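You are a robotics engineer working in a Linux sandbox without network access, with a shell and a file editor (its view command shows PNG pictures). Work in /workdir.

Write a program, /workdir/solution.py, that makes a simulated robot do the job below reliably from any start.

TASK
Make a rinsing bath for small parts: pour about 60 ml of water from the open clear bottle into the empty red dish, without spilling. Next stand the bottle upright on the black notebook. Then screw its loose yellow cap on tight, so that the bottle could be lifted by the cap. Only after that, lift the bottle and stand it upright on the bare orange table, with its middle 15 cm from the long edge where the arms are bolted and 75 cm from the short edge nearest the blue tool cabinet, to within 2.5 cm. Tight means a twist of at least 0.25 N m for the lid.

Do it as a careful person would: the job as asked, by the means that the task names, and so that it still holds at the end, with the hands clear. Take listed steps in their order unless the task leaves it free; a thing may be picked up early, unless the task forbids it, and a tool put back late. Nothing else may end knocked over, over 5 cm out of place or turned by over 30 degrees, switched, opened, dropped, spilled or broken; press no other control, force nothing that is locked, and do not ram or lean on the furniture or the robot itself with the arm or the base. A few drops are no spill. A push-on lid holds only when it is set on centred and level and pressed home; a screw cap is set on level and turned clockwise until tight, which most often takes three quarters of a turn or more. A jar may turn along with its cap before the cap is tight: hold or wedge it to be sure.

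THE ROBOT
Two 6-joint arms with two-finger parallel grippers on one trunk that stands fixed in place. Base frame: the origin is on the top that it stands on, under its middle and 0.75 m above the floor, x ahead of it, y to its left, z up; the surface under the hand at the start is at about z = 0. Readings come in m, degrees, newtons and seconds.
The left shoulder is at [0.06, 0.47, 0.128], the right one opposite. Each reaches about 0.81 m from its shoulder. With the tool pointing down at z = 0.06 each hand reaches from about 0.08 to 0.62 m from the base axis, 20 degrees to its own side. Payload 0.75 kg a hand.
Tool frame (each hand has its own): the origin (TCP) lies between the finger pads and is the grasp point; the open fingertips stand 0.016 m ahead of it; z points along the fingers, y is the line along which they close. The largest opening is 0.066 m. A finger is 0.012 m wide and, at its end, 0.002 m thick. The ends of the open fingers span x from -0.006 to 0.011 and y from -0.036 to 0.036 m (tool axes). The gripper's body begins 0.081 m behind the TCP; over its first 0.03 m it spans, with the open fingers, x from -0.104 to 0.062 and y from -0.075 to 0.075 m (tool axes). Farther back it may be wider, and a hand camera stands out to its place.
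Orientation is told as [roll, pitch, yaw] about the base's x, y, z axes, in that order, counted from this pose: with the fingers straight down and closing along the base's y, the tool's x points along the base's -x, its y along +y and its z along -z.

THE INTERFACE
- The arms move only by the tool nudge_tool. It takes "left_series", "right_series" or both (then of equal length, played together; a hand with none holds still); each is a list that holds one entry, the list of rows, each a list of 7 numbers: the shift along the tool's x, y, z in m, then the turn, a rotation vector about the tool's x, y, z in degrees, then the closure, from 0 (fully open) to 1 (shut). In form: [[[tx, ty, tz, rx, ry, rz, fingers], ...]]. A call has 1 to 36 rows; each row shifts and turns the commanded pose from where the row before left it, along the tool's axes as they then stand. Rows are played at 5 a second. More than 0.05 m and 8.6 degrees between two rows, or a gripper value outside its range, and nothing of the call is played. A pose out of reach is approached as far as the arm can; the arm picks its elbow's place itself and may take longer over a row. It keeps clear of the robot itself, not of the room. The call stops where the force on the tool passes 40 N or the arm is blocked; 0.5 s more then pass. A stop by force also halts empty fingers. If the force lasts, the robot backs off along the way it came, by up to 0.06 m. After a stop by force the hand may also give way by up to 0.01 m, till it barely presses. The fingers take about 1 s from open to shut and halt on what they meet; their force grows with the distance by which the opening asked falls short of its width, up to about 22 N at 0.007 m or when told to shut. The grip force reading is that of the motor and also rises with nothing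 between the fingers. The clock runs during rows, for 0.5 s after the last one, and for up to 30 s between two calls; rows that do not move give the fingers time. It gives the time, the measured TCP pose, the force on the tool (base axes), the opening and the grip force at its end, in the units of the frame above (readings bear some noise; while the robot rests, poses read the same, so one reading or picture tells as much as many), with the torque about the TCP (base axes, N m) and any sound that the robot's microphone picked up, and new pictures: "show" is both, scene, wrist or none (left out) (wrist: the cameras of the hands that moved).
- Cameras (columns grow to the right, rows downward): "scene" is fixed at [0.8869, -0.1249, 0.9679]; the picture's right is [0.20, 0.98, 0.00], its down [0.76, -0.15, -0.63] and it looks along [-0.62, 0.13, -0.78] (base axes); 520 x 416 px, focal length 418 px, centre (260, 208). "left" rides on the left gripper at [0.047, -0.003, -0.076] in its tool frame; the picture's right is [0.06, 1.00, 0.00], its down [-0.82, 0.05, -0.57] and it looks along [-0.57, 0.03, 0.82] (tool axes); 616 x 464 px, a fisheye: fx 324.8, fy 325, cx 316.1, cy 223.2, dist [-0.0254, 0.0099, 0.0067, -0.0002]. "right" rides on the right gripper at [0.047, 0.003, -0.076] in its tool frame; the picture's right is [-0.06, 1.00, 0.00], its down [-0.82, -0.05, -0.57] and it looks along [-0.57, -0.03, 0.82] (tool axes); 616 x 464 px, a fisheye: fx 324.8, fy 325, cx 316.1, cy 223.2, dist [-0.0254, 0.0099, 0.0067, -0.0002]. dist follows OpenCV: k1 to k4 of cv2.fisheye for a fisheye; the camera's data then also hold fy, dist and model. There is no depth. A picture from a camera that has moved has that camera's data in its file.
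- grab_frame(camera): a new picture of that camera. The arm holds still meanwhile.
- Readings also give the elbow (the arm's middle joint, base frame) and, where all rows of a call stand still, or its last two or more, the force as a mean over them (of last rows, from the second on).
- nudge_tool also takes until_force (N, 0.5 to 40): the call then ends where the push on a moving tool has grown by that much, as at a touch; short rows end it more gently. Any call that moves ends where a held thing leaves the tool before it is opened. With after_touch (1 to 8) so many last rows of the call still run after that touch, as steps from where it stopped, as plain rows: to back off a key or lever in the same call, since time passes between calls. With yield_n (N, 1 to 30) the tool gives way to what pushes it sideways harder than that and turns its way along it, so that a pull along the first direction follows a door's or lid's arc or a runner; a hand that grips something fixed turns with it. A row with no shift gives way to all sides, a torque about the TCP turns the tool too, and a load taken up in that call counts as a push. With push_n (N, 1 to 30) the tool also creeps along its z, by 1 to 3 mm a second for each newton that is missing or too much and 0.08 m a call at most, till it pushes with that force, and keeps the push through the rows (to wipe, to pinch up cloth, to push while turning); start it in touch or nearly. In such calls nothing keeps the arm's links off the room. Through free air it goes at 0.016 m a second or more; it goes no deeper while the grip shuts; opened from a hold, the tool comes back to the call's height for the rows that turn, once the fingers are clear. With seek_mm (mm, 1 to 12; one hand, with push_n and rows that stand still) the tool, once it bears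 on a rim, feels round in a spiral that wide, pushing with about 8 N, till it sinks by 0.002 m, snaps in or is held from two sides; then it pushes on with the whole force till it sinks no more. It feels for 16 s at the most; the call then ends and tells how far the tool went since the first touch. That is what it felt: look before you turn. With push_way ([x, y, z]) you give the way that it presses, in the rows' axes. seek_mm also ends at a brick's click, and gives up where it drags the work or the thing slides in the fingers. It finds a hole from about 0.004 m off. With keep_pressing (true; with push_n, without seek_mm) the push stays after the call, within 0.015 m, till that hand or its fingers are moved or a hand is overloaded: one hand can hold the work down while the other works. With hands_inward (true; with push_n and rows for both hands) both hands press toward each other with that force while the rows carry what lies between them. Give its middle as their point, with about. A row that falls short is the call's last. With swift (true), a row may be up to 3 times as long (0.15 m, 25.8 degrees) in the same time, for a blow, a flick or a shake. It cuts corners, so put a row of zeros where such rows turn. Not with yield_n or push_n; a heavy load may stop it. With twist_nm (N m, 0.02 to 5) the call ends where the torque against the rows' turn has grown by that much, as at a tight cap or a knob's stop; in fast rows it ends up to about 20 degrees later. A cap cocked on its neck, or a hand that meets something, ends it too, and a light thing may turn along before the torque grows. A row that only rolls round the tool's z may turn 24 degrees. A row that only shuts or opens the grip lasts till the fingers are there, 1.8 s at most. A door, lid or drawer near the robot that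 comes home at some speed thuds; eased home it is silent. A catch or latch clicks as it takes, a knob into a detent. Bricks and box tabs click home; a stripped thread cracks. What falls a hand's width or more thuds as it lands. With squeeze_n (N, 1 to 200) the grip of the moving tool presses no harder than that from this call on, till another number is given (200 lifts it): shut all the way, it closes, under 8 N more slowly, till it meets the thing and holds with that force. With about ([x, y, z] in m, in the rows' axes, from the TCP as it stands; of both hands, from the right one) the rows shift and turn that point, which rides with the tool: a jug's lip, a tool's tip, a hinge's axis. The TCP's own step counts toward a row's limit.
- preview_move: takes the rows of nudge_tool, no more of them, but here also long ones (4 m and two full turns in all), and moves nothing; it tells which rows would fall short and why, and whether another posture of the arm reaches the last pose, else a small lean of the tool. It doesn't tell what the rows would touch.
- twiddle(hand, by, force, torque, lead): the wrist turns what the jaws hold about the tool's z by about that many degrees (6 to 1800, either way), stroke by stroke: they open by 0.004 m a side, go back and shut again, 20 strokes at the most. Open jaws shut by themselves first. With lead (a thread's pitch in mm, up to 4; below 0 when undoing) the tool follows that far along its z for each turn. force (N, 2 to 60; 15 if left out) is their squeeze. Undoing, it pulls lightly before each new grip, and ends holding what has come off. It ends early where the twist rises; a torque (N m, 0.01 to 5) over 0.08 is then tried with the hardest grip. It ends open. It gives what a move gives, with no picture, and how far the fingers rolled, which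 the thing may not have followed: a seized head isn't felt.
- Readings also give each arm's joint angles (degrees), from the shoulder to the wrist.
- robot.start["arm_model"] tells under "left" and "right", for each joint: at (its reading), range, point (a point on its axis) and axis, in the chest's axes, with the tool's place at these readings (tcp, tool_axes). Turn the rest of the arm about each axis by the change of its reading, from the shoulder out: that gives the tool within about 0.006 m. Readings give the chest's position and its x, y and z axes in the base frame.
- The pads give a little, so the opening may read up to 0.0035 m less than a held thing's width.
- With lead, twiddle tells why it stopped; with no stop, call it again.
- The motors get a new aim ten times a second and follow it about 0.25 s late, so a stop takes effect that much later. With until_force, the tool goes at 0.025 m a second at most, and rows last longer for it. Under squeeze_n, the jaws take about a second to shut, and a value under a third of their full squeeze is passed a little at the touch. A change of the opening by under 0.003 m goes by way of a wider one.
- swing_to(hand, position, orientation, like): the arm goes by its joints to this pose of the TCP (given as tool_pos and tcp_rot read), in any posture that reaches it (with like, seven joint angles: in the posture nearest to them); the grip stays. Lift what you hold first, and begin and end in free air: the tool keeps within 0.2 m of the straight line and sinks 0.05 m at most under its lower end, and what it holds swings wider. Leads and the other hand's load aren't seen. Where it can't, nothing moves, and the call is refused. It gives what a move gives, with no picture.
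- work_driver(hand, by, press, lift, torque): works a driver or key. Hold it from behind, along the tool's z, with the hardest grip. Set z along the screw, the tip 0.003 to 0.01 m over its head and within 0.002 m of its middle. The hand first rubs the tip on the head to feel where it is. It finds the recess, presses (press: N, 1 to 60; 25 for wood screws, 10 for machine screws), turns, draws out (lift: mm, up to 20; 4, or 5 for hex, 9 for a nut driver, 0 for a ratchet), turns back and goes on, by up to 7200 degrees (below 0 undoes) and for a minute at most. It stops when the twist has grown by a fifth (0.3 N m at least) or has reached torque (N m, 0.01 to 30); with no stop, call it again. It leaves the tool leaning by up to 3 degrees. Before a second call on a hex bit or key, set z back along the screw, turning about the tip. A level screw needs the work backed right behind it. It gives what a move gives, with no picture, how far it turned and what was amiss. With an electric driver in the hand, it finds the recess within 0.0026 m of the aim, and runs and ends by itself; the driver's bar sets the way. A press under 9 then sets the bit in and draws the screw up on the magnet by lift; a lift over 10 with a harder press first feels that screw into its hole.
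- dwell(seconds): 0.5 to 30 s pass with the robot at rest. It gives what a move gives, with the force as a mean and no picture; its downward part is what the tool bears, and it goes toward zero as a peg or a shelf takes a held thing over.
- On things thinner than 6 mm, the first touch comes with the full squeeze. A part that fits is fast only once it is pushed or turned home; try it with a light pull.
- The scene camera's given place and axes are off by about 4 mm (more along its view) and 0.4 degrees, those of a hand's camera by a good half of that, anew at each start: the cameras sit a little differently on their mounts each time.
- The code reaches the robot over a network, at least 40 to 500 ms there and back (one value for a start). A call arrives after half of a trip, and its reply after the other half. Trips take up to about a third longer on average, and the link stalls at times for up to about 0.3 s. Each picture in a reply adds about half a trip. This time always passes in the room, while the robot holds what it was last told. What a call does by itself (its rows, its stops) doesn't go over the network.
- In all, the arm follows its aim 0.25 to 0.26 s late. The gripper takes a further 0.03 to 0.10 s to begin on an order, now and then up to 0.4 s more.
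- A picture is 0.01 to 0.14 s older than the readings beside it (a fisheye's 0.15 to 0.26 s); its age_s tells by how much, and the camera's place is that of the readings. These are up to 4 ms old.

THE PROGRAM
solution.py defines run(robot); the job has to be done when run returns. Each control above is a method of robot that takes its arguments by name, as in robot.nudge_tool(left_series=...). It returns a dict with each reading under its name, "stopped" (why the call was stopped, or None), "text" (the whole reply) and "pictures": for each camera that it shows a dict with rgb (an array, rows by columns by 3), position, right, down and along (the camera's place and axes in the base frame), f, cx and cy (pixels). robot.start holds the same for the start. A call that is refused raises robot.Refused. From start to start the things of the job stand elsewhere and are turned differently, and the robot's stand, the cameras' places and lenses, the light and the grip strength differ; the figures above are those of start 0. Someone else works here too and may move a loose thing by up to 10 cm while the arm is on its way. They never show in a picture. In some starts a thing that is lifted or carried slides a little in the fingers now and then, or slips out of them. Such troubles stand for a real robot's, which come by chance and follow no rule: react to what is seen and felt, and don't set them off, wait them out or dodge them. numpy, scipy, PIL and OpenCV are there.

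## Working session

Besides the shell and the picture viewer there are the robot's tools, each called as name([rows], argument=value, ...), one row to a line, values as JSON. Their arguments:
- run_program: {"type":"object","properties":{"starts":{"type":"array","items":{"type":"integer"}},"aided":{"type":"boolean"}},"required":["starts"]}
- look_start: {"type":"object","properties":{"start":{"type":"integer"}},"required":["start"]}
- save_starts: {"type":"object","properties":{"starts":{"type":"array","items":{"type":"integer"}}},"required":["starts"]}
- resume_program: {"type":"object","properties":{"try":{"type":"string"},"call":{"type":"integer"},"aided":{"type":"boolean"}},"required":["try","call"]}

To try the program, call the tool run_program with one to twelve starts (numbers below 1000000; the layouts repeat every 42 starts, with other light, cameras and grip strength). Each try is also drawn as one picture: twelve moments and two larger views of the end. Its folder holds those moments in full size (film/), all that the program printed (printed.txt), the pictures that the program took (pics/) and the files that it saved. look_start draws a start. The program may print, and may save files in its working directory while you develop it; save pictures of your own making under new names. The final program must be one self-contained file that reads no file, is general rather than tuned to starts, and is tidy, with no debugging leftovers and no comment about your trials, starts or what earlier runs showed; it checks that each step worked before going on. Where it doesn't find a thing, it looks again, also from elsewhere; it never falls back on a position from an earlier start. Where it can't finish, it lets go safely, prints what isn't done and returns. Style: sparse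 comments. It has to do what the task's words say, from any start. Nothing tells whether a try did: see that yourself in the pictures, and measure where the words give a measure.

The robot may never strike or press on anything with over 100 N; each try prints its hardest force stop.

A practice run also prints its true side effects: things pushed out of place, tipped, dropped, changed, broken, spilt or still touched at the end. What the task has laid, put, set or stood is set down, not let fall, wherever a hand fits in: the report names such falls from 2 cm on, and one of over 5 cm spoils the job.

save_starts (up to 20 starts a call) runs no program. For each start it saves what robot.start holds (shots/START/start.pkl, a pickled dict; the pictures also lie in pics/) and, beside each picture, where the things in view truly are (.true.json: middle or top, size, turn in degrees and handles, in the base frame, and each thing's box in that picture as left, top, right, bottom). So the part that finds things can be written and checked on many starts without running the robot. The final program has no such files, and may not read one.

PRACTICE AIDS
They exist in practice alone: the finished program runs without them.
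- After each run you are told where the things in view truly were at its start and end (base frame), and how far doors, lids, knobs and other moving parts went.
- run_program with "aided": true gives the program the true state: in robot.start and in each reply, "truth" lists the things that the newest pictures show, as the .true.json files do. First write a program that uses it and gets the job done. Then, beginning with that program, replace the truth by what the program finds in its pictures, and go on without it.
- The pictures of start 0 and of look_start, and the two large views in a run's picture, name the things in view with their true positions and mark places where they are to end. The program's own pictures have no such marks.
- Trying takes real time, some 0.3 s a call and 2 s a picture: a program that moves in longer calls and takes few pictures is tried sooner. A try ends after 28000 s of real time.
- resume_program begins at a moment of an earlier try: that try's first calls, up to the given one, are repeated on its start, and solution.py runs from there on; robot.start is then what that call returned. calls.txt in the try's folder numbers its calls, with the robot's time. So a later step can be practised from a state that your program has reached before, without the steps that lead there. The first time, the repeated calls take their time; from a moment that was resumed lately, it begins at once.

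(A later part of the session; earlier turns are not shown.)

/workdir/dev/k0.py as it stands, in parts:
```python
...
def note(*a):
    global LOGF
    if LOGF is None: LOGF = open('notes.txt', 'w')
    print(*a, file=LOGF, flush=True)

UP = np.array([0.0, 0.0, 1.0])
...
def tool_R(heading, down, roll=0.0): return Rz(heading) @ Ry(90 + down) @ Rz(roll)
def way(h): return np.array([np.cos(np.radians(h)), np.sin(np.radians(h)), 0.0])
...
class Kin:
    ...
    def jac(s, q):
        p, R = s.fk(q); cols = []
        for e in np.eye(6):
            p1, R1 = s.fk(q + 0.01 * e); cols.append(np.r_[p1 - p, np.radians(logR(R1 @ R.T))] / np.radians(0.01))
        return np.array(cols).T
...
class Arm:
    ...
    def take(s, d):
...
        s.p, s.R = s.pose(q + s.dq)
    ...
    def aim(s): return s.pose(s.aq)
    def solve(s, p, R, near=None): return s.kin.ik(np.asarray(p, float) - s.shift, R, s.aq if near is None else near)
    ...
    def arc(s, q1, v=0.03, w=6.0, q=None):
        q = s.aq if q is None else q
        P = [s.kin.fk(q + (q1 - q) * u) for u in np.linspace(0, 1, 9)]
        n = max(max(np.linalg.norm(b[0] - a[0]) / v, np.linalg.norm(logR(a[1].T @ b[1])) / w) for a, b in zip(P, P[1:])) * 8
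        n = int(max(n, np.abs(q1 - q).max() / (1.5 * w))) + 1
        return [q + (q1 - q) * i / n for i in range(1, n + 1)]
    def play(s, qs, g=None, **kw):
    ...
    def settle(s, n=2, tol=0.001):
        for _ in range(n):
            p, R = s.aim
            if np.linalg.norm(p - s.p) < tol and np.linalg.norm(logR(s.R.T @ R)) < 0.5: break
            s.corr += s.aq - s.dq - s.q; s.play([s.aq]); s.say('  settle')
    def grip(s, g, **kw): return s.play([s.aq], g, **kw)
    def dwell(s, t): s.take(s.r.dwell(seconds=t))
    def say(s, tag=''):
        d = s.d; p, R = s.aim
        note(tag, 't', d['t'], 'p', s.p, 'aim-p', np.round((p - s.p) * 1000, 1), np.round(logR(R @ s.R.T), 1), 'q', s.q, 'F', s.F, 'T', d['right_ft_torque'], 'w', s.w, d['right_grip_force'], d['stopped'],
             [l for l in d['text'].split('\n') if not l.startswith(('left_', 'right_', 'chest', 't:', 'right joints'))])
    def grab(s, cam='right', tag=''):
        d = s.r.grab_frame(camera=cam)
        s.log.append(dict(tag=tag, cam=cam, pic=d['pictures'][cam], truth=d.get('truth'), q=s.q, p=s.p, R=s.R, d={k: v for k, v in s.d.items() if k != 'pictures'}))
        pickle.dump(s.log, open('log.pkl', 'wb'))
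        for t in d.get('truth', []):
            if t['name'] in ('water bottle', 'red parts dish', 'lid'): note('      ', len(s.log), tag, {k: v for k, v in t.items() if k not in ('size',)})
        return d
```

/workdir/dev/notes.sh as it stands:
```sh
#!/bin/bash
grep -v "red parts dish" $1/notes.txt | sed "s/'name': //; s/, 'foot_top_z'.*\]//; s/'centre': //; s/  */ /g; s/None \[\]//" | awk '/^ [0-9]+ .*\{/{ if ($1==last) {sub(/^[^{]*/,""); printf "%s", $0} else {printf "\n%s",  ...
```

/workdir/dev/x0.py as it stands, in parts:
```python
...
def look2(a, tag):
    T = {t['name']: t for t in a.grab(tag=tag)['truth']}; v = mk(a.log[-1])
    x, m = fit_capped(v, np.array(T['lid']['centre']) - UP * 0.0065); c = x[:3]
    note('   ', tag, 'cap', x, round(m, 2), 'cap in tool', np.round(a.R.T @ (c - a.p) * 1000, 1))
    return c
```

```bash
cd /workdir; cat > dev/t3.py <<'EOF'
exec(open('/workdir/dev/k0.py').read())
L=pickle.load(open('/workdir/runs/014_start0/log.pkl','rb'))
for i in (3,13,14,18,22,23):
    e=L[i]; print(e['tag'],[(t['name'][:8],t['centre'],t.get('tilt'),t.get('foot_top_z')) for t in e['truth'] if t['name'] in('red parts dish','notebook','water bottle','small cutting mat')])
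C=pickle.load(open('/workdir/runs/014_start0/calls.pkl','rb'))
k=Kin(pickle.load(open('/workdir/shots/0/start.pkl','rb')))
E=np.array([np.radians(c[0]-c[1]) for c in C]); T=np.array([k.jac(c[1]).T@np.r_[c[2],c[3]] for c in C])
for j in range(6):
    A=np.c_[E[:,j],np.ones(len(E))]; x=np.linalg.lstsq(A,T[:,j],rcond=None)[0]; print(j,x,np.std(A@x-T[:,j]),np.std(T[:,j]))
print(np.c_[np.degrees(E[:,1:3]),T[:,1:3],np.degrees(E[:,5]),T[:,5]][8:].round(2))
EOF
python dev/t3.py
```

```text
centre [('water bo', [0.458, -0.313, 0.125], 0, [0.019, 0.232]), ('red part', [0.252, -0.325, 0.023], 0, [0.006, 0.041]), ('notebook', [0.454, -0.299, 0.013], 0, [0.006, 0.019]), ('small cu', [0.49, -0.276, 0.005], 0, [0.003, 0.006])]
turn [('water bo', [0.454, -0.31, 0.126], 1, [0.018, 0.234]), ('red part', [0.252, -0.325, 0.023], 0, [0.006, 0.041]), ('notebook', [0.454, -0.3, 0.013], 0, [0.006, 0.019]), ('small cu', [0.49, -0.276, 0.005], 0, [0.003, 0.006])]
pressed [('water bo', [0.453, -0.311, 0.126], 1, [0.018, 0.233]), ('red part', [0.252, -0.325, 0.023], 0, [0.006, 0.041]), ('notebook', [0.454, -0.3, 0.012], 0, [0.006, 0.019]), ('small cu', [0.49, -0.276, 0.005], 0, [0.003, 0.006])]
turn [('water bo', [0.453, -0.311, 0.125], 0, [0.019, 0.232]), ('red part', [0.252, -0.325, 0.023], 0, [0.006, 0.041]), ('notebook', [0.454, -0.3, 0.012], 0, [0.006, 0.019]), ('small cu', [0.49, -0.276, 0.005], 0, [0.003, 0.006])]
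turn [('water bo', [0.453, -0.312, 0.125], 0, [0.019, 0.232]), ('red part', [0.252, -0.325, 0.023], 0, [0.006, 0.041]), ('notebook', [0.454, -0.3, 0.012], 0, [0.006, 0.019]), ('small cu', [0.49, -0.276, 0.005], 0, [0.003, 0.006])]
end [('water bo', [0.458, -0.312, 0.125], 0, [0.019, 0.232]), ('red part', [0.252, -0.325, 0.023], 0, [0.006, 0.041]), ('notebook', [0.454, -0.3, 0.013], 0, [0.006, 0.019]), ('small cu', [0.49, -0.276, 0.005], 0, [0.003, 0.006])]
0 [-142.7668   -0.1124] 0.2994413283278527 0.33869301878601954
1 [-190.5953   -0.7901] 1.788029525514763 3.5851215433423014
2 [-424.5152   -4.0214] 1.7184599504341134 3.7709784287927115
3 [-35.712    0.3067] 0.12325695853363336 0.18684727275578683
4 [21.9246 -0.128 ] 1.5532201519944864 1.5540283503453545
5 [-5.1025 -0.023 ] 0.03418624176801963 0.04033210514849106
[[-0.54 -0.35 -1.01 -3.75 -0.21  0.04]
 [-0.44 -0.45 -1.39 -3.77 -0.21 -0.02]
 [-0.07 -0.24 -1.64 -3.13 -0.21 -0.04]
 [-0.07 -0.34 -2.36 -3.7   0.59 -0.06]
 [-0.07 -0.34 -0.26 -0.68  0.69 -0.06]
 [-0.07 -0.34 -0.85  0.33  0.49 -0.03]
 [-0.07 -0.44 -1.2   0.01  0.19 -0.01]
 [-0.07 -0.34 -0.1   0.12  0.19 -0.04]
 [-0.07 -0.44 -0.75 -1.13  0.19 -0.02]
 [-0.07 -0.44 -0.36  0.52  0.19 -0.07]
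 [-0.07 -0.44 -2.36 -3.7   0.19 -0.04]
 [ 0.03 -0.54 -0.53  0.41  0.09 -0.06]
 [ 0.3  -0.23 -0.68  0.43 -0.11 -0.04]
 [ 0.67  0.07 -3.39 -2.48 -0.11 -0.01]
 [ 1.14  0.28 -7.36 -8.41 -0.21 -0.06]
 [ 1.72  0.28 -8.57 -8.62 -0.21  0.04]
 [ 2.09  0.49 -9.63 -8.76 -0.21  0.02]
 [ 2.09  0.49 -9.48 -7.8  -0.11 -0.08]
 [ 2.09  0.39 -8.62 -6.68  0.09 -0.09]
 [ 2.09  0.39 -7.62 -5.12 -0.01 -0.05]
 [ 2.09  0.39 -7.79 -5.03 -0.11 -0.06]
 [ 2.09  0.29 -7.1  -3.8   0.19 -0.05]
 [ 2.09  0.39 -7.65 -5.03  0.29 -0.05]
 [ 2.09  0.29 -7.81 -5.71 -0.11 -0.05]
 [ 2.09  0.29 -8.89 -6.79  0.29 -0.08]
 [ 1.34 -0.32 -3.93 -1.19  0.19 -0.02]
 [ 0.6  -0.83 -0.54  1.88  0.19 -0.05]
 [-0.14 -0.85  0.26  3.7  -0.01 -0.04]
 [-0.14 -0.75  0.49  0.58 -0.21 -0.02]]
```

```bash
cd /workdir; tail -3 runs/014_start0/calls.txt; cat > dev/exp10.py <<'EOF'

KP = np.array([100, 200, 400, 30, 60, 10.4])
def run(robot):
    a = Arm(robot, [0, 0.25, -0.79, -0.24, 2.7, -0.96], [0.0059, -0.0012, -0.0018]); a.say('start'); a.g = 0.25
    AX = np.array([-0.0008, -0.0014, 0.0155])
    q = a.solve(a.p + UP * 0.012, tool_R(180, 90), np.r_[a.aq[:5], -150]); q[5] = -155
    a.play(a.arc(q, w=8)); a.settle(2)
    for k in range(5):
        c = look2(a, 'centre'); e = c - a.p - a.R @ AX
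        if np.linalg.norm(e[:2]) < 0.0005 and abs(e[2]) < 0.001: break
        q = a.solve(a.aim[0] + e * (0.8 if k else 1), a.aim[1]); qb = a.solve(a.aim[0] + e + UP * 0.012 + way(110) * 0.004, a.aim[1])
        a.play([qb, qb, (qb + q) / 2, q]); a.say('moved')
    a.grip(1); a.say('shut'); z0 = a.p[2]; c0 = a.corr.copy(); p0 = a.p.copy()
    push = np.degrees(a.kin.jac(a.q)[2] * -1 / KP); note('push', push)
    def press(P):
        a.corr = c0 + push * P; a.play([a.aq] * 2); note('drift', np.round((a.p - p0) * 1000, 1)); a.say(f'press {P}')
    def turn(d):
        q = a.aq.copy(); q[5] += d; a.play(a.arc(q, w=2), twist_nm=0.3); note('drift', np.round((a.p - p0) * 1000, 1)); a.say('turn'); a.grab(tag='turn')
    for P in (10, 20, 26): press(P)
    for k in range(12):
        turn(25 if k < 3 else 12)
        if a.p[2] < z0 - 0.009 or a.d['stopped']: break
    a.dwell(1); a.say('dwell')
    a.grip(0.25); a.say('open'); look2(a, 'end')
EOF
cat dev/k0.py dev/v0.py dev/x0.py dev/exp10.py > solution.py
```

```text
244 376.4 s nudge_tool
245 377.7 s nudge_tool
246 378.2 s grab_frame
```

resume_program(try="runs/014_start0", call=245, aided=true)

```text
start 0: the program ran to its end; ended at 448 s after 40 calls; force stops 0; side effects: none; picture: runs/015_start0/film.png
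truly, at the start (base frame, m): water bottle middle [0.052, -0.217, 0.107], turned 144.0 degrees; red parts dish middle [0.252, -0.325, 0.023], turned -112.0 degrees; notebook middle [0.454, -0.299, 0.013], turned 166.0 degrees; table front strip top [0.04, 0.15, 0.0], turned -90.0 degrees; front port wheel middle [0.455, 0.376, 0.144], turned to -0.0 degrees (shut 0.0, open 360.0); mouse cord middle [0.387, 0.45, 0.006]; mouse scroll wheel middle [0.365, 0.244, 0.025], turned to 0.0 degrees (shut 0.0, open 360.0); rear port wheel middle [0.404, -0.09, 0.178], turned to -0.0 degrees (shut 0.0, open 360.0); lid middle [0.08, -0.3, 0.007], turned -90.0 degrees; pendant reverse key middle [0.306, 0.741, 0.033], slid to -0.0 (shut 0.0, open 0.002); pliers middle [0.29, -0.678, 0.008], turned -10.0 degrees; computer mouse middle [0.357, 0.213, 0.019], turned -106.0 degrees; small cutting mat middle [0.49, -0.276, 0.005], turned -89.0 degrees; pendant power knob middle [0.258, 0.764, 0.037], turned to 0.0 degrees (shut 0.0, open 90.0); pendant spin key middle [0.302, 0.77, 0.033], slid to -0.0 (shut 0.0, open 0.002); deck screw middle [0.609, 0.173, 0.347], turned -90.0 degrees
truly, at the end (base frame, m): water bottle middle [0.455, -0.313, 0.125], turned -149.0 degrees; red parts dish middle [0.252, -0.325, 0.023], turned -112.0 degrees; notebook middle [0.454, -0.301, 0.013], turned 165.0 degrees; table front strip top [0.04, 0.15, 0.0], turned -90.0 degrees; lid middle [0.455, -0.313, 0.229], turned -135.0 degrees; rear port wheel middle [0.404, -0.09, 0.178], turned to -0.0 degrees (shut 0.0, open 360.0); small cutting mat middle [0.49, -0.276, 0.005], turned -89.0 degrees; large cutting mat middle [0.625, -0.259, 0.002], turned -89.0 degrees; red wire spool middle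 [0.617, -0.097, 0.046], turned -90.0 degrees; deck screw middle [0.61, -0.012, 0.347], turned -90.0 degrees; computer mouse middle [0.357, 0.213, 0.019], turned -106.0 degrees; red stop button middle [0.648, 0.003, 0.422], slid to 0.0 (shut 0.0, open 0.006); drill chuck middle [0.893, -0.322, 0.195], turned to -0.0 degrees (shut 0.0, open 360.0)
truly, parts that move: front port wheel turns from 0 (shut) to 360 (open) degrees: -0 at the start, -0 to -0 on the way, -0 at the end; mouse scroll wheel turns from 0 (shut) to 360 (open) degrees: 0 at the start, 0 to 0 on the way, 0 at the end; rear port wheel turns from 0 (shut) to 360 (open) degrees: -0 at the start, -0 to -0 on the way, -0 at the end; pendant reverse key slides from 0 (shut) to 2 (open) mm: -0 at the start, -0 to -0 on the way, -0 at the end; pendant power knob turns from 0 (shut) to 90 (open) degrees: 0 at the start, 0 to 0 on the way, 0 at the end; pendant spin key slides from 0 (shut) to 2 (open) mm: -0 at the start, -0 to -0 on the way, -0 at the end; red stop button slides from 0 (shut) to 6 (open) mm: 0 at the start, 0 to 0 on the way, 0 at the end; drill chuck turns from 0 (shut) to 360 (open) degrees: -0 at the start, -0 to -0 on the way, -0 at the end
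```

```bash
cd /workdir; dev/notes.sh runs/015_start0 250 | sed 's/aim-p.* q /q /'
```

```text
start t 377.7 p [ 0.4559 -0.3134 0.2422] q [ 21.9 13. 70.4 0.5 95.5 160.9] F [-1. -0.1 -1.4] T [-0.11, 0.31, 0.03] w 0.0489 0.1 
 settle t 388.9 p [ 0.4573 -0.3131 0.2512] q [ 22. 12.9 68.8 0.2 96.3 -154.2] F [-1.6 -0.1 -8. ] T [0.01, -0.36, -0.04] w 0.0489 0.0 
 settle t 390.0 p [ 0.4565 -0.3134 0.2522] q [ 22. 12.9 68.6 0.2 96.7 -154.2] F [-0.4 -1.7 -7.4] T [0.04, -0.39, -0.02] w 0.0489 0.0 
 1 centre {'water bottle', [0.458, -0.312, 0.125], 'yaw': -67.0, 'tilt': 0}{'lid', [0.458, -0.311, 0.23], 'yaw': 41.0, 'tilt': 0}
 centre cap [ 0.4562 -0.3107 0.224 0.0078] 0.28 cap in tool [-0.2 -2.8 28.3]
moved t 392.6 p [ 0.4574 -0.3099 0.2436] q [ 22.4 12.8 70.4 0.2 94.6 -153.9] F [15.7 7. 7.6] T [-0.22, 0.32, -0.01] w 0.0489 0.0 
 2 centre {'water bottle', [0.458, -0.312, 0.125], 'yaw': -67.0, 'tilt': 0}{'lid', [0.458, -0.311, 0.23], 'yaw': 41.0, 'tilt': 0}
 centre cap [ 0.4566 -0.3109 0.225 0.0065] 0.18 cap in tool [-0.7 1. 18.7]
moved t 395.2 p [ 0.4574 -0.3123 0.2387] q [ 22.1 12.7 71.5 0.2 93.9 -154.3] F [17.1 8.3 7.9] T [-0.2, 0.34, -0.05] w 0.0489 0.0 
 3 centre {'water bottle', [0.458, -0.312, 0.125], 'yaw': -67.0, 'tilt': 0}{'lid', [0.458, -0.311, 0.23], 'yaw': 41.0, 'tilt': 0}
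 centre cap [ 0.4566 -0.3105 0.2241 0.0057] 0.18 cap in tool [-0.8 -1.8 14.6]
shut t 397.5 p [ 0.4572 -0.3131 0.2389] q [ 22. 12.6 71.6 0.2 93.9 -154.3] F [12.7 5.4 3.5] T [-0.24, 0.29, -0.05] w 0.0304 21.8 
push [-0. 0.1228 0.0437 -0.0014 0.0063 -0. ]
drift [-0.1 -0.1 0.2]
press 10 t 398.9 p [ 0.4571 -0.3132 0.2391] q [ 22. 12.5 71.7 0.2 93.8 -154.3] F [15.1 7.3 14.5] T [-0.23, 0.3, -0.05] w 0.0304 22.2 
drift [-0.5 0.2 -0.3]
press 20 t 400.3 p [ 0.4567 -0.313 0.2386] q [ 22. 12.5 71.8 0.3 93.8 -154.3] F [ 3.8 2.6 14.1] T [0.01, -0.28, -0.06] w 0.0304 22.2 
drift [-0.9 -0. -0.6]
press 26 t 401.7 p [ 0.4563 -0.3132 0.2383] q [ 22. 12.4 72. 0.3 93.7 -154.3] F [11.3 6.9 27.5] T [-0.2, 0.41, -0.03] w 0.0304 21.9 
drift [-1.2 0.3 -0.4]
turn t 405.4 p [ 0.456 -0.3129 0.2385] q [ 22. 12.3 72.1 0.4 93.6 -129.8] F [-2.4 -0.6 14.9] T [0.22, -0.07, 0.11] w 0.0304 21.9 
 4 turn {'water bottle', [0.457, -0.312, 0.125], 'yaw': -67.0, 'tilt': 0}{'lid', [0.456, -0.312, 0.23], 'yaw': 17.0, 'tilt': 0}
drift [-1.5 0.1 -1.3]
turn t 409.7 p [ 0.4557 -0.313 0.2375] q [ 22. 12.5 72. 0.4 93.9 -104.9] F [ 9.1 3.4 25.3] T [-0.13, 0.4, 0.09] w 0.0304 22.1 
 5 turn {'water bottle', [0.456, -0.312, 0.125], 'yaw': -68.0, 'tilt': 0}{'lid', [0.456, -0.312, 0.23], 'yaw': -8.0, 'tilt': 0}
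drift [-1.2 -0.5 -1.9]
turn t 414.0 p [ 0.456 -0.3137 0.237 ] q [ 21.9 12.5 72.1 0.4 93.8 -79.9] F [ 0.8 1.3 17.4] T [0.07, 0.09, 0.05] w 0.0304 22.0 
 6 turn {'water bottle', [0.456, -0.313, 0.125], 'yaw': -68.0, 'tilt': 0}{'lid', [0.456, -0.312, 0.229], 'yaw': -33.0, 'tilt': 0}
drift [-1.2 -0.5 -1.9]
turn t 417.1 p [ 0.456 -0.3137 0.237 ] q [ 21.9 12.5 72.1 0.4 93.8 -67.8] F [ 6.3 1.9 21.8] T [0.02, 0.05, 0.05] w 0.0304 22.0 
 7 turn {'water bottle', [0.456, -0.313, 0.125], 'yaw': -69.0, 'tilt': 0}{'lid', [0.456, -0.313, 0.229], 'yaw': -45.0, 'tilt': 0}
drift [-1.5 -0.6 -2.4]
turn t 420.3 p [ 0.4557 -0.3138 0.2365] q [ 21.9 12.5 72.2 0.4 93.8 -56.7] F [-1.2 -1.1 15.9] T [0.08, -0.1, 0.23] w 0.0305 21.7 
 8 turn {'water bottle', [0.456, -0.313, 0.125], 'yaw': -71.0, 'tilt': 0}{'lid', [0.456, -0.313, 0.229], 'yaw': -56.0, 'tilt': 0}
drift [-1.8 -0.8 -2.4]
turn t 423.4 p [ 0.4554 -0.3139 0.2365] q [ 21.9 12.5 72.2 0.4 93.9 -44.6] F [ 1.1 0.2 16.8] T [0.13, -0.19, 0.21] w 0.0305 21.9 
 9 turn {'water bottle', [0.456, -0.313, 0.125], 'yaw': -83.0, 'tilt': 0}{'lid', [0.456, -0.313, 0.229], 'yaw': -68.0, 'tilt': 0}
drift [-2.4 -1. -2.4]
turn t 426.5 p [ 0.4548 -0.3142 0.2365] q [ 21.9 12.5 72.2 0.4 94.1 -32.7] F [-0.2 -0.4 17.9] T [-0.22, 0.12, 0.21] w 0.0304 21.8 
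 10 turn {'water bottle', [0.455, -0.313, 0.125], 'yaw': -94.0, 'tilt': 0}{'lid', [0.455, -0.313, 0.229], 'yaw': -79.0, 'tilt': 0}
drift [-2.4 -0.6 -3.1]
turn t 429.6 p [ 0.4548 -0.3137 0.2358] q [ 22. 12.6 72.2 0.3 94.1 -20.6] F [-9.3 -3.9 9.3] T [0.18, -0.36, 0.21] w 0.0301 22.2 
 11 turn {'water bottle', [0.455, -0.313, 0.125], 'yaw': -103.0, 'tilt': 0}{'lid', [0.455, -0.313, 0.229], 'yaw': -88.0, 'tilt': 0}
drift [-2. -0.4 -2.8]
turn t 432.6 p [ 0.4552 -0.3136 0.2361] q [22. 12.7 72. 0.3 94.2 -8.8] F [ 0.8 0.8 18.1] T [-0.22, 0.38, 0.22] w 0.0301 22.0 
 12 turn {'water bottle', [0.455, -0.313, 0.125], 'yaw': -114.0, 'tilt': 0}{'lid', [0.455, -0.313, 0.229], 'yaw': -99.0, 'tilt': 0}
drift [-2. -0.4 -3.3]
turn t 435.7 p [ 0.4553 -0.3136 0.2356] q [22. 12.7 72.1 0.3 94.1 3.5] F [ 7.1 2.5 22.8] T [-0.23, 0.47, 0.24] w 0.0301 22.1 
 13 turn {'water bottle', [0.455, -0.313, 0.125], 'yaw': -126.0, 'tilt': 0}{'lid', [0.455, -0.313, 0.229], 'yaw': -111.0, 'tilt': 0}
drift [-2. -1.2 -3.8]
turn t 438.9 p [ 0.4553 -0.3144 0.2351] q [21.9 12.7 72.2 0.3 94.1 14.9] F [10.2 3.5 25.2] T [-0.26, 0.48, 0.21] w 0.0301 21.8 
 14 turn {'water bottle', [0.455, -0.313, 0.125], 'yaw': -137.0, 'tilt': 0}{'lid', [0.455, -0.313, 0.229], 'yaw': -122.0, 'tilt': 0}
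drift [-2.1 -0.5 -3.1]
turn t 442.0 p [ 0.4551 -0.3136 0.2358] q [22. 12.6 72.2 0.3 94. 27.3] F [ 0.3 0.5 17.4] T [-0.15, 0.35, 0.22] w 0.0301 22.6 
 15 turn {'water bottle', [0.455, -0.313, 0.125], 'yaw': -149.0, 'tilt': 0}{'lid', [0.455, -0.312, 0.229], 'yaw': -134.0, 'tilt': 0}
dwell t 444.6 p [ 0.4549 -0.3137 0.2353] q [22. 12.6 72.3 0.3 94. 27.9] F [-0.6 1.1 17.1] T [-0.17, 0.34, 0.05] w 0.0301 22.1 
open t 446.8 p [ 0.4548 -0.3137 0.2358] q [22. 12.6 72.2 0.3 94.1 28. ] F [-4.5 -2.6 -3.8] T [0.13, -0.07, 0.04] w 0.0487 0.0 
 16 end {'water bottle', [0.455, -0.313, 0.125], 'yaw': -149.0, 'tilt': 0}{'lid', [0.455, -0.313, 0.229], 'yaw': -135.0, 'tilt': 0}
 end cap [ 0.4554 -0.3152 0.2217 0.0056] 0.17 cap in tool [-1. -1.3 14.1]
```

```bash
cd /workdir; grep -E " (397|398)\.[0-9] s" runs/015_start0/calls.txt; cat > dev/exp11.py <<'EOF'

def run(robot):
    a = Arm(robot, [0, 0.25, -0.79, -0.24, 2.7, -0.96], [0.0059, -0.0012, -0.0018]); a.say('start'); p0 = a.p.copy()
    def turn(step, n, **kw):
        a.take(robot.nudge_tool(right_series=[[[0, 0, 0, 0, 0, step, 1]] * n], **kw)); note('drift', np.round((a.p - p0) * 1000, 1), kw); a.say('turn'); a.grab(tag='turn')
    turn(0, 5, push_n=15, keep_pressing=True)
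    turn(7, 10, push_n=15, keep_pressing=True)
    turn(0, 8, push_n=30, keep_pressing=True)
    for tw in (0.15, 0.2, 0.25, 0.3, 0.35):
        turn(3, 12, push_n=30, twist_nm=tw, keep_pressing=True)
        if a.p[2] < p0[2] - 0.009: break
        a.take(robot.dwell(seconds=1)); a.say('dwell')
    a.take(robot.nudge_tool(right_series=[[[0, 0, 0, 0, 0, 0, 0.25]]])); a.say('open'); look2(a, 'end')
EOF
cat dev/k0.py dev/v0.py dev/x0.py dev/exp11.py > solution.py
```

```text
255 397.5 s nudge_tool
256 398.9 s nudge_tool
```

resume_program(try="runs/015_start0", call=255, aided=true)

```text
start 0: the program ran to its end; ended at 414 s after 10 calls; force stops 1, the hardest at 40 N; side effects: none; picture: runs/016_start0/film.png
truly, at the start (base frame, m): water bottle middle [0.052, -0.217, 0.107], turned 144.0 degrees; red parts dish middle [0.252, -0.325, 0.023], turned -112.0 degrees; notebook middle [0.454, -0.299, 0.013], turned 166.0 degrees; table front strip top [0.04, 0.15, 0.0], turned -90.0 degrees; front port wheel middle [0.455, 0.376, 0.144], turned to -0.0 degrees (shut 0.0, open 360.0); mouse cord middle [0.387, 0.45, 0.006]; mouse scroll wheel middle [0.365, 0.244, 0.025], turned to 0.0 degrees (shut 0.0, open 360.0); rear port wheel middle [0.404, -0.09, 0.178], turned to -0.0 degrees (shut 0.0, open 360.0); lid middle [0.08, -0.3, 0.007], turned -90.0 degrees; pendant reverse key middle [0.306, 0.741, 0.033], slid to -0.0 (shut 0.0, open 0.002); pliers middle [0.29, -0.678, 0.008], turned -10.0 degrees; computer mouse middle [0.357, 0.213, 0.019], turned -106.0 degrees; small cutting mat middle [0.49, -0.276, 0.005], turned -89.0 degrees; pendant power knob middle [0.258, 0.764, 0.037], turned to 0.0 degrees (shut 0.0, open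 90.0); pendant spin key middle [0.302, 0.77, 0.033], slid to -0.0 (shut 0.0, open 0.002); deck screw middle [0.609, 0.173, 0.347], turned -90.0 degrees
truly, at the end (base frame, m): water bottle middle [0.462, -0.311, 0.125], turned -69.0 degrees; red parts dish middle [0.252, -0.325, 0.023], turned -112.0 degrees; notebook middle [0.455, -0.3, 0.013], turned 166.0 degrees; table front strip top [0.04, 0.15, 0.0], turned -90.0 degrees; lid middle [0.462, -0.311, 0.229], turned -46.0 degrees; small cutting mat middle [0.49, -0.276, 0.005], turned -88.0 degrees; rear port wheel middle [0.404, -0.09, 0.178], turned to -0.0 degrees (shut 0.0, open 360.0); large cutting mat middle [0.625, -0.259, 0.002], turned -89.0 degrees; red wire spool middle [0.617, -0.097, 0.046], turned -90.0 degrees; short cross screwdriver middle [0.696, -0.527, 0.017], turned -2.0 degrees; deck screw middle [0.61, -0.012, 0.347], turned -90.0 degrees; computer mouse middle [0.357, 0.213, 0.019], turned -106.0 degrees; red stop button middle [0.648, 0.003, 0.422], slid to 0.0 (shut 0.0, open 0.006)
truly, parts that move: front port wheel turns from 0 (shut) to 360 (open) degrees: -0 at the start, -0 to -0 on the way, -0 at the end; mouse scroll wheel turns from 0 (shut) to 360 (open) degrees: 0 at the start, 0 to 0 on the way, 0 at the end; rear port wheel turns from 0 (shut) to 360 (open) degrees: -0 at the start, -0 to -0 on the way, -0 at the end; pendant reverse key slides from 0 (shut) to 2 (open) mm: -0 at the start, -0 to -0 on the way, -0 at the end; pendant power knob turns from 0 (shut) to 90 (open) degrees: 0 at the start, 0 to 0 on the way, 0 at the end; pendant spin key slides from 0 (shut) to 2 (open) mm: -0 at the start, -0 to -0 on the way, -0 at the end; red stop button slides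 from 0 (shut) to 6 (open) mm: 0 at the start, 0 to 0 on the way, 0 at the end; battery isolator knob turns from 0 (shut) to 90 (open) degrees: 90 at the start, 90 to 90 on the way, 90 at the end
```

```bash
cd /workdir; dev/notes.sh runs/016_start0 330 | sed 's/aim-p.* q /q /'
```

```text
start t 397.5 p [ 0.4572 -0.3131 0.2389] q [ 22. 12.6 71.6 0.2 93.9 -154.3] F [13.1 5.8 3.3] T [-0.2, 0.25, -0.04] w 0.0304 21.7 
drift [-0.6 -0.3 -0.2] {'push_n': 15, 'keep_pressing': True}
turn t 399.5 p [ 0.4566 -0.3134 0.2387] q [ 22. 10.3 74.9 0.2 90. -154.3] F [11.1 5.2 19.4] T [-0.36, 0.49, -0.05] w 0.0304 21.7 
 1 turn {'water bottle', [0.457, -0.312, 0.125], 'yaw': -67.0, 'tilt': 0}{'lid', [0.457, -0.312, 0.23], 'yaw': 42.0, 'tilt': 0}
drift [-0.6 -0.2 -4.7] {'push_n': 15, 'keep_pressing': True}
turn t 403.2 p [ 0.4566 -0.3134 0.2342] q [ 22. 9.5 76.9 0.2 87.8 -84.7] F [ 9.9 4.8 25.8] T [-0.27, 0.51, 0.09] w 0.0304 22.0 
 2 turn {'water bottle', [0.458, -0.312, 0.125], 'yaw': -67.0, 'tilt': 0}{'lid', [0.457, -0.312, 0.229], 'yaw': -23.0, 'tilt': 0}
drift [ 1. 0.4 -20.8] {'push_n': 30, 'keep_pressing': True}
turn t 406.5 p [ 0.4582 -0.3127 0.2181] q [ 22. 9. 80.7 0.2 83.5 -84.2] F [ 5.3 2.2 31.5] T [-0.39, 0.86, -0.06] w 0.0281 22.3 
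 3 turn {'water bottle', [0.458, -0.312, 0.124], 'yaw': -67.0, 'tilt': 0}{'lid', [0.459, -0.311, 0.228], 'yaw': -21.0, 'tilt': 0}
drift [ 2.6 -0.1 -22.1] {'push_n': 30, 'twist_nm': 0.15, 'keep_pressing': True}
turn t 411.1 p [ 0.4598 -0.3133 0.2168] q [ 21.9 6.5 84.6 0.1 78.1 -69.7] F [-3.3 -1.2 7.7] T [-0.02, 0.69, 0.01] w 0.0299 21.8 stopped in row 6 (right hand): the force on the tool passed its limit at 40 N (the readings are from after the stop); the commanded pose is now the measured one ['s
 4 turn {'water bottle', [0.461, -0.31, 0.125], 'yaw': -70.0, 'tilt': 1}{'lid', [0.46, -0.31, 0.229], 'yaw': -46.0, 'tilt': 1}
open t 413.3 p [ 0.4606 -0.3125 0.2185] q [ 22. 6.3 84.6 0. 77.7 -69.9] F [3. 0.5 7.7] T [-0.06, 0.41, -0.02] w 0.0492 0.0 None ['stops so far: 1, the hardest at 40 N']
 5 end {'water bottle', [0.462, -0.311, 0.125], 'yaw': -69.0, 'tilt': 0}{'lid', [0.462, -0.311, 0.229], 'yaw': -46.0, 'tilt': 0}
 end cap [ 0.4628 -0.3098 0.2243 0.0081] 0.4 cap in tool [-2.9 -3.1 -5.2]
```

```bash
cd /workdir; ls; ls dev runs; cat dev/k0.py
```

```text
dev
pics
runs
shots
solution.py
start0
dev:
cam.py
crop.py
exp1.py
exp10.py
exp11.py
exp2.py
exp3.py
exp4.py
exp5.py
exp6.py
exp7.py
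exp8.py
exp9.py
feas.py
gt.pkl
gt.py
gt2.py
gt3.py
gt4.pkl
gt4.py
gt5.py
k0.py
lib0.py
lib1.py
lib2.py
notes.sh
prof.py
sheet.py
sheet0.png
sheet1.png
sheet2.png
sheet3.png
t1.py
t2.py
t3.py
tab.py
v.png
v0.py
v2.png
x0.py

runs:
002_start1
005_start0
006_start0
006_start42
006_start84
007_start16
007_start2
007_start38
008_start0
009_start0
010_start0
011_start0
012_start0
013_start0
014_start0
015_start0
016_start0
import numpy as np, cv2, pickle
from scipy.spatial.transform import Rotation as Rot
np.set_printoptions(precision=4, suppress=True, linewidth=250)
LOGF = None
def note(*a):
    global LOGF
    if LOGF is None: LOGF = open('notes.txt', 'w')
    print(*a, file=LOGF, flush=True)

UP = np.array([0.0, 0.0, 1.0])
R0 = np.diag([-1.0, 1.0, -1.0])
JOINTS = [0, 1, 3, 4, 5, 6]

def rotv(v): return cv2.Rodrigues(np.radians(np.asarray(v, float)))[0]
def logR(R): return Rot.from_matrix(R).as_rotvec(degrees=True)
def unit(v):
    v = np.asarray(v, float); return v / np.linalg.norm(v)
def Ry(a):
    c, s = np.cos(np.radians(a)), np.sin(np.radians(a)); return np.array([[c, 0, s], [0, 1, 0], [-s, 0, c]])
def Rz(a):
    c, s = np.cos(np.radians(a)), np.sin(np.radians(a)); return np.array([[c, -s, 0], [s, c, 0], [0, 0, 1]])
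def rpy_to_R(rpy): return Rot.from_euler('xyz', rpy, degrees=True).as_matrix() @ R0
def tool_R(heading, down, roll=0.0): return Rz(heading) @ Ry(90 + down) @ Rz(roll)
def way(h): return np.array([np.cos(np.radians(h)), np.sin(np.radians(h)), 0.0])
def wrap(a): return (a + 180) % 360 - 180

class Kin:
    def __init__(s, start, side='right'):
        m = start['arm_model'][side]
        P = np.array(m['point'])[JOINTS] + start['chest position']
        s.S = P[1]; s.rng = np.array(m['range'])[JOINTS]
        s.E = np.array([0.0595, 0, 0.3]); s.L2 = 0.3; s.L3 = 0.1997
    def fk(s, q, full=False):
        A = Rz(q[0]); E = s.S + A @ Ry(q[1]) @ s.E
        B = A @ Ry(q[1] + q[2]); W = E + B[:, 2] * s.L2
        R = B @ Rz(q[3]) @ Ry(q[4]) @ Rz(q[5]); p = W + R[:, 2] * s.L3
        return (p, R, E, W) if full else (p, R)
    def ik(s, p, R, near):
        W = p - R[:, 2] * s.L3 - s.S; r = np.hypot(W[0], W[1]); d = np.linalg.norm(W); L1 = np.linalg.norm(s.E)
        q1 = np.degrees(np.arctan2(W[1], W[0])); phi = np.degrees(np.arctan2(r, W[2]))
        ac = lambda a, b: np.degrees(np.arccos(np.clip((a * a + d * d - b * b) / (2 * a * d), -1, 1)))
        q2 = phi - ac(L1, s.L2) - np.degrees(np.arctan2(s.E[0], s.E[2])); fore = phi + ac(s.L2, L1)
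        M = (Rz(q1) @ Ry(fore)).T @ R
        a, b, c = np.degrees([np.arctan2(M[1, 2], M[0, 2]), np.arccos(np.clip(M[2, 2], -1, 1)), np.arctan2(M[2, 1], -M[2, 0])])
        opts = [near[3:] + wrap(np.array(w) - near[3:]) for w in ((a, b, c), (a + 180, -b, c + 180))]
        return np.r_[q1, q2, fore - q2, min(opts, key=lambda w: np.abs(w - near[3:]).sum())]
    def jac(s, q):
        p, R = s.fk(q); cols = []
        for e in np.eye(6):
            p1, R1 = s.fk(q + 0.01 * e); cols.append(np.r_[p1 - p, np.radians(logR(R1 @ R.T))] / np.radians(0.01))
        return np.array(cols).T
    def margin(s, q): return np.minimum(q - s.rng[:, 0], s.rng[:, 1] - q).min()

class Arm:
    def __init__(s, robot, dq=np.zeros(6), shift=np.zeros(3), side='right'):
        s.side = side; s.r = robot; s.kin = Kin(robot.start, side); s.dq = np.array(dq, float); s.shift = np.array(shift, float)
        s.take(robot.start); s.g = 0.0 if s.w > 0.06 else 1.0; s.log = []; s.calls = []
        s.sync()
    def sync(s):
        s.qc = s.q.copy(); s.corr = np.zeros(6); s.aq = s.q + s.dq
    def take(s, d):
        s.d = d; q = np.array(d[s.side + '_joint angles'])[JOINTS]
        s.q = q; s.w = d[s.side + '_width']; s.F = np.array(d[s.side + '_ft_force'])
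        s.p, s.R = s.pose(q + s.dq)
    def pose(s, q):
        p, R = s.kin.fk(q); return p + s.shift, R
    @property
    def aim(s): return s.pose(s.aq)
    def solve(s, p, R, near=None): return s.kin.ik(np.asarray(p, float) - s.shift, R, s.aq if near is None else near)
    def line(s, poses, v=0.03, w=6.0, q=None):
        q = s.aq if q is None else q; p0, Ra = s.pose(q); out = []
        for p1, Rb in poses:
            p1 = np.asarray(p1, float); rv = logR(Ra.T @ Rb)
            n = max(1, int(np.ceil(max(np.linalg.norm(p1 - p0) / v, np.linalg.norm(rv) / w) - 1e-6)))
            for i in range(1, n + 1):
                q = s.solve(p0 + (p1 - p0) * i / n, Ra @ rotv(rv * i / n), q); out.append(q)
            p0, Ra = p1, Rb
        return out
    def arc(s, q1, v=0.03, w=6.0, q=None):
        q = s.aq if q is None else q
        P = [s.kin.fk(q + (q1 - q) * u) for u in np.linspace(0, 1, 9)]
        n = max(max(np.linalg.norm(b[0] - a[0]) / v, np.linalg.norm(logR(a[1].T @ b[1])) / w) for a, b in zip(P, P[1:])) * 8
        n = int(max(n, np.abs(q1 - q).max() / (1.5 * w))) + 1
        return [q + (q1 - q) * i / n for i in range(1, n + 1)]
    def play(s, qs, g=None, **kw):
        s.g = s.g if g is None else g
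        for k in range(0, len(qs), 36):
            rows = []; p0, Ra = s.kin.fk(s.qc)
            for q in qs[k:k + 36]:
                if s.kin.margin(q) < 0: note('LIMIT', q)
                s.aq = q; s.qc = q - s.dq + s.corr; p1, Rb = s.kin.fk(s.qc)
                rows.append([float(x) for x in (*(Ra.T @ (p1 - p0)), *logR(Ra.T @ Rb), s.g)]); p0, Ra = p1, Rb
            s.take(s.r.nudge_tool(**{s.side + '_series': [rows]}, **kw))
            s.calls.append((s.qc.copy(), s.q.copy(), s.F.copy(), s.d[s.side + '_ft_torque'])); pickle.dump(s.calls, open('calls.pkl', 'wb'))
            if s.d['stopped']:
                s.say('STOP'); s.sync(); break
        return s.d
    def go(s, p, R=None, g=None, v=0.03, w=6.0, **kw): return s.play(s.line([(p, s.aim[1] if R is None else R)], v, w), g, **kw)
    def settle(s, n=2, tol=0.001):
        for _ in range(n):
            p, R = s.aim
            if np.linalg.norm(p - s.p) < tol and np.linalg.norm(logR(s.R.T @ R)) < 0.5: break
            s.corr += s.aq - s.dq - s.q; s.play([s.aq]); s.say('  settle')
    def grip(s, g, **kw): return s.play([s.aq], g, **kw)
    def dwell(s, t): s.take(s.r.dwell(seconds=t))
    def say(s, tag=''):
        d = s.d; p, R = s.aim
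        note(tag, 't', d['t'], 'p', s.p, 'aim-p', np.round((p - s.p) * 1000, 1), np.round(logR(R @ s.R.T), 1), 'q', s.q, 'F', s.F, 'T', d['right_ft_torque'], 'w', s.w, d['right_grip_force'], d['stopped'],
             [l for l in d['text'].split('\n') if not l.startswith(('left_', 'right_', 'chest', 't:', 'right joints'))])
    def grab(s, cam='right', tag=''):
        d = s.r.grab_frame(camera=cam)
        s.log.append(dict(tag=tag, cam=cam, pic=d['pictures'][cam], truth=d.get('truth'), q=s.q, p=s.p, R=s.R, d={k: v for k, v in s.d.items() if k != 'pictures'}))
        pickle.dump(s.log, open('log.pkl', 'wb'))
        for t in d.get('truth', []):
            if t['name'] in ('water bottle', 'red parts dish', 'lid'): note('      ', len(s.log), tag, {k: v for k, v in t.items() if k not in ('size',)})
        return d
```

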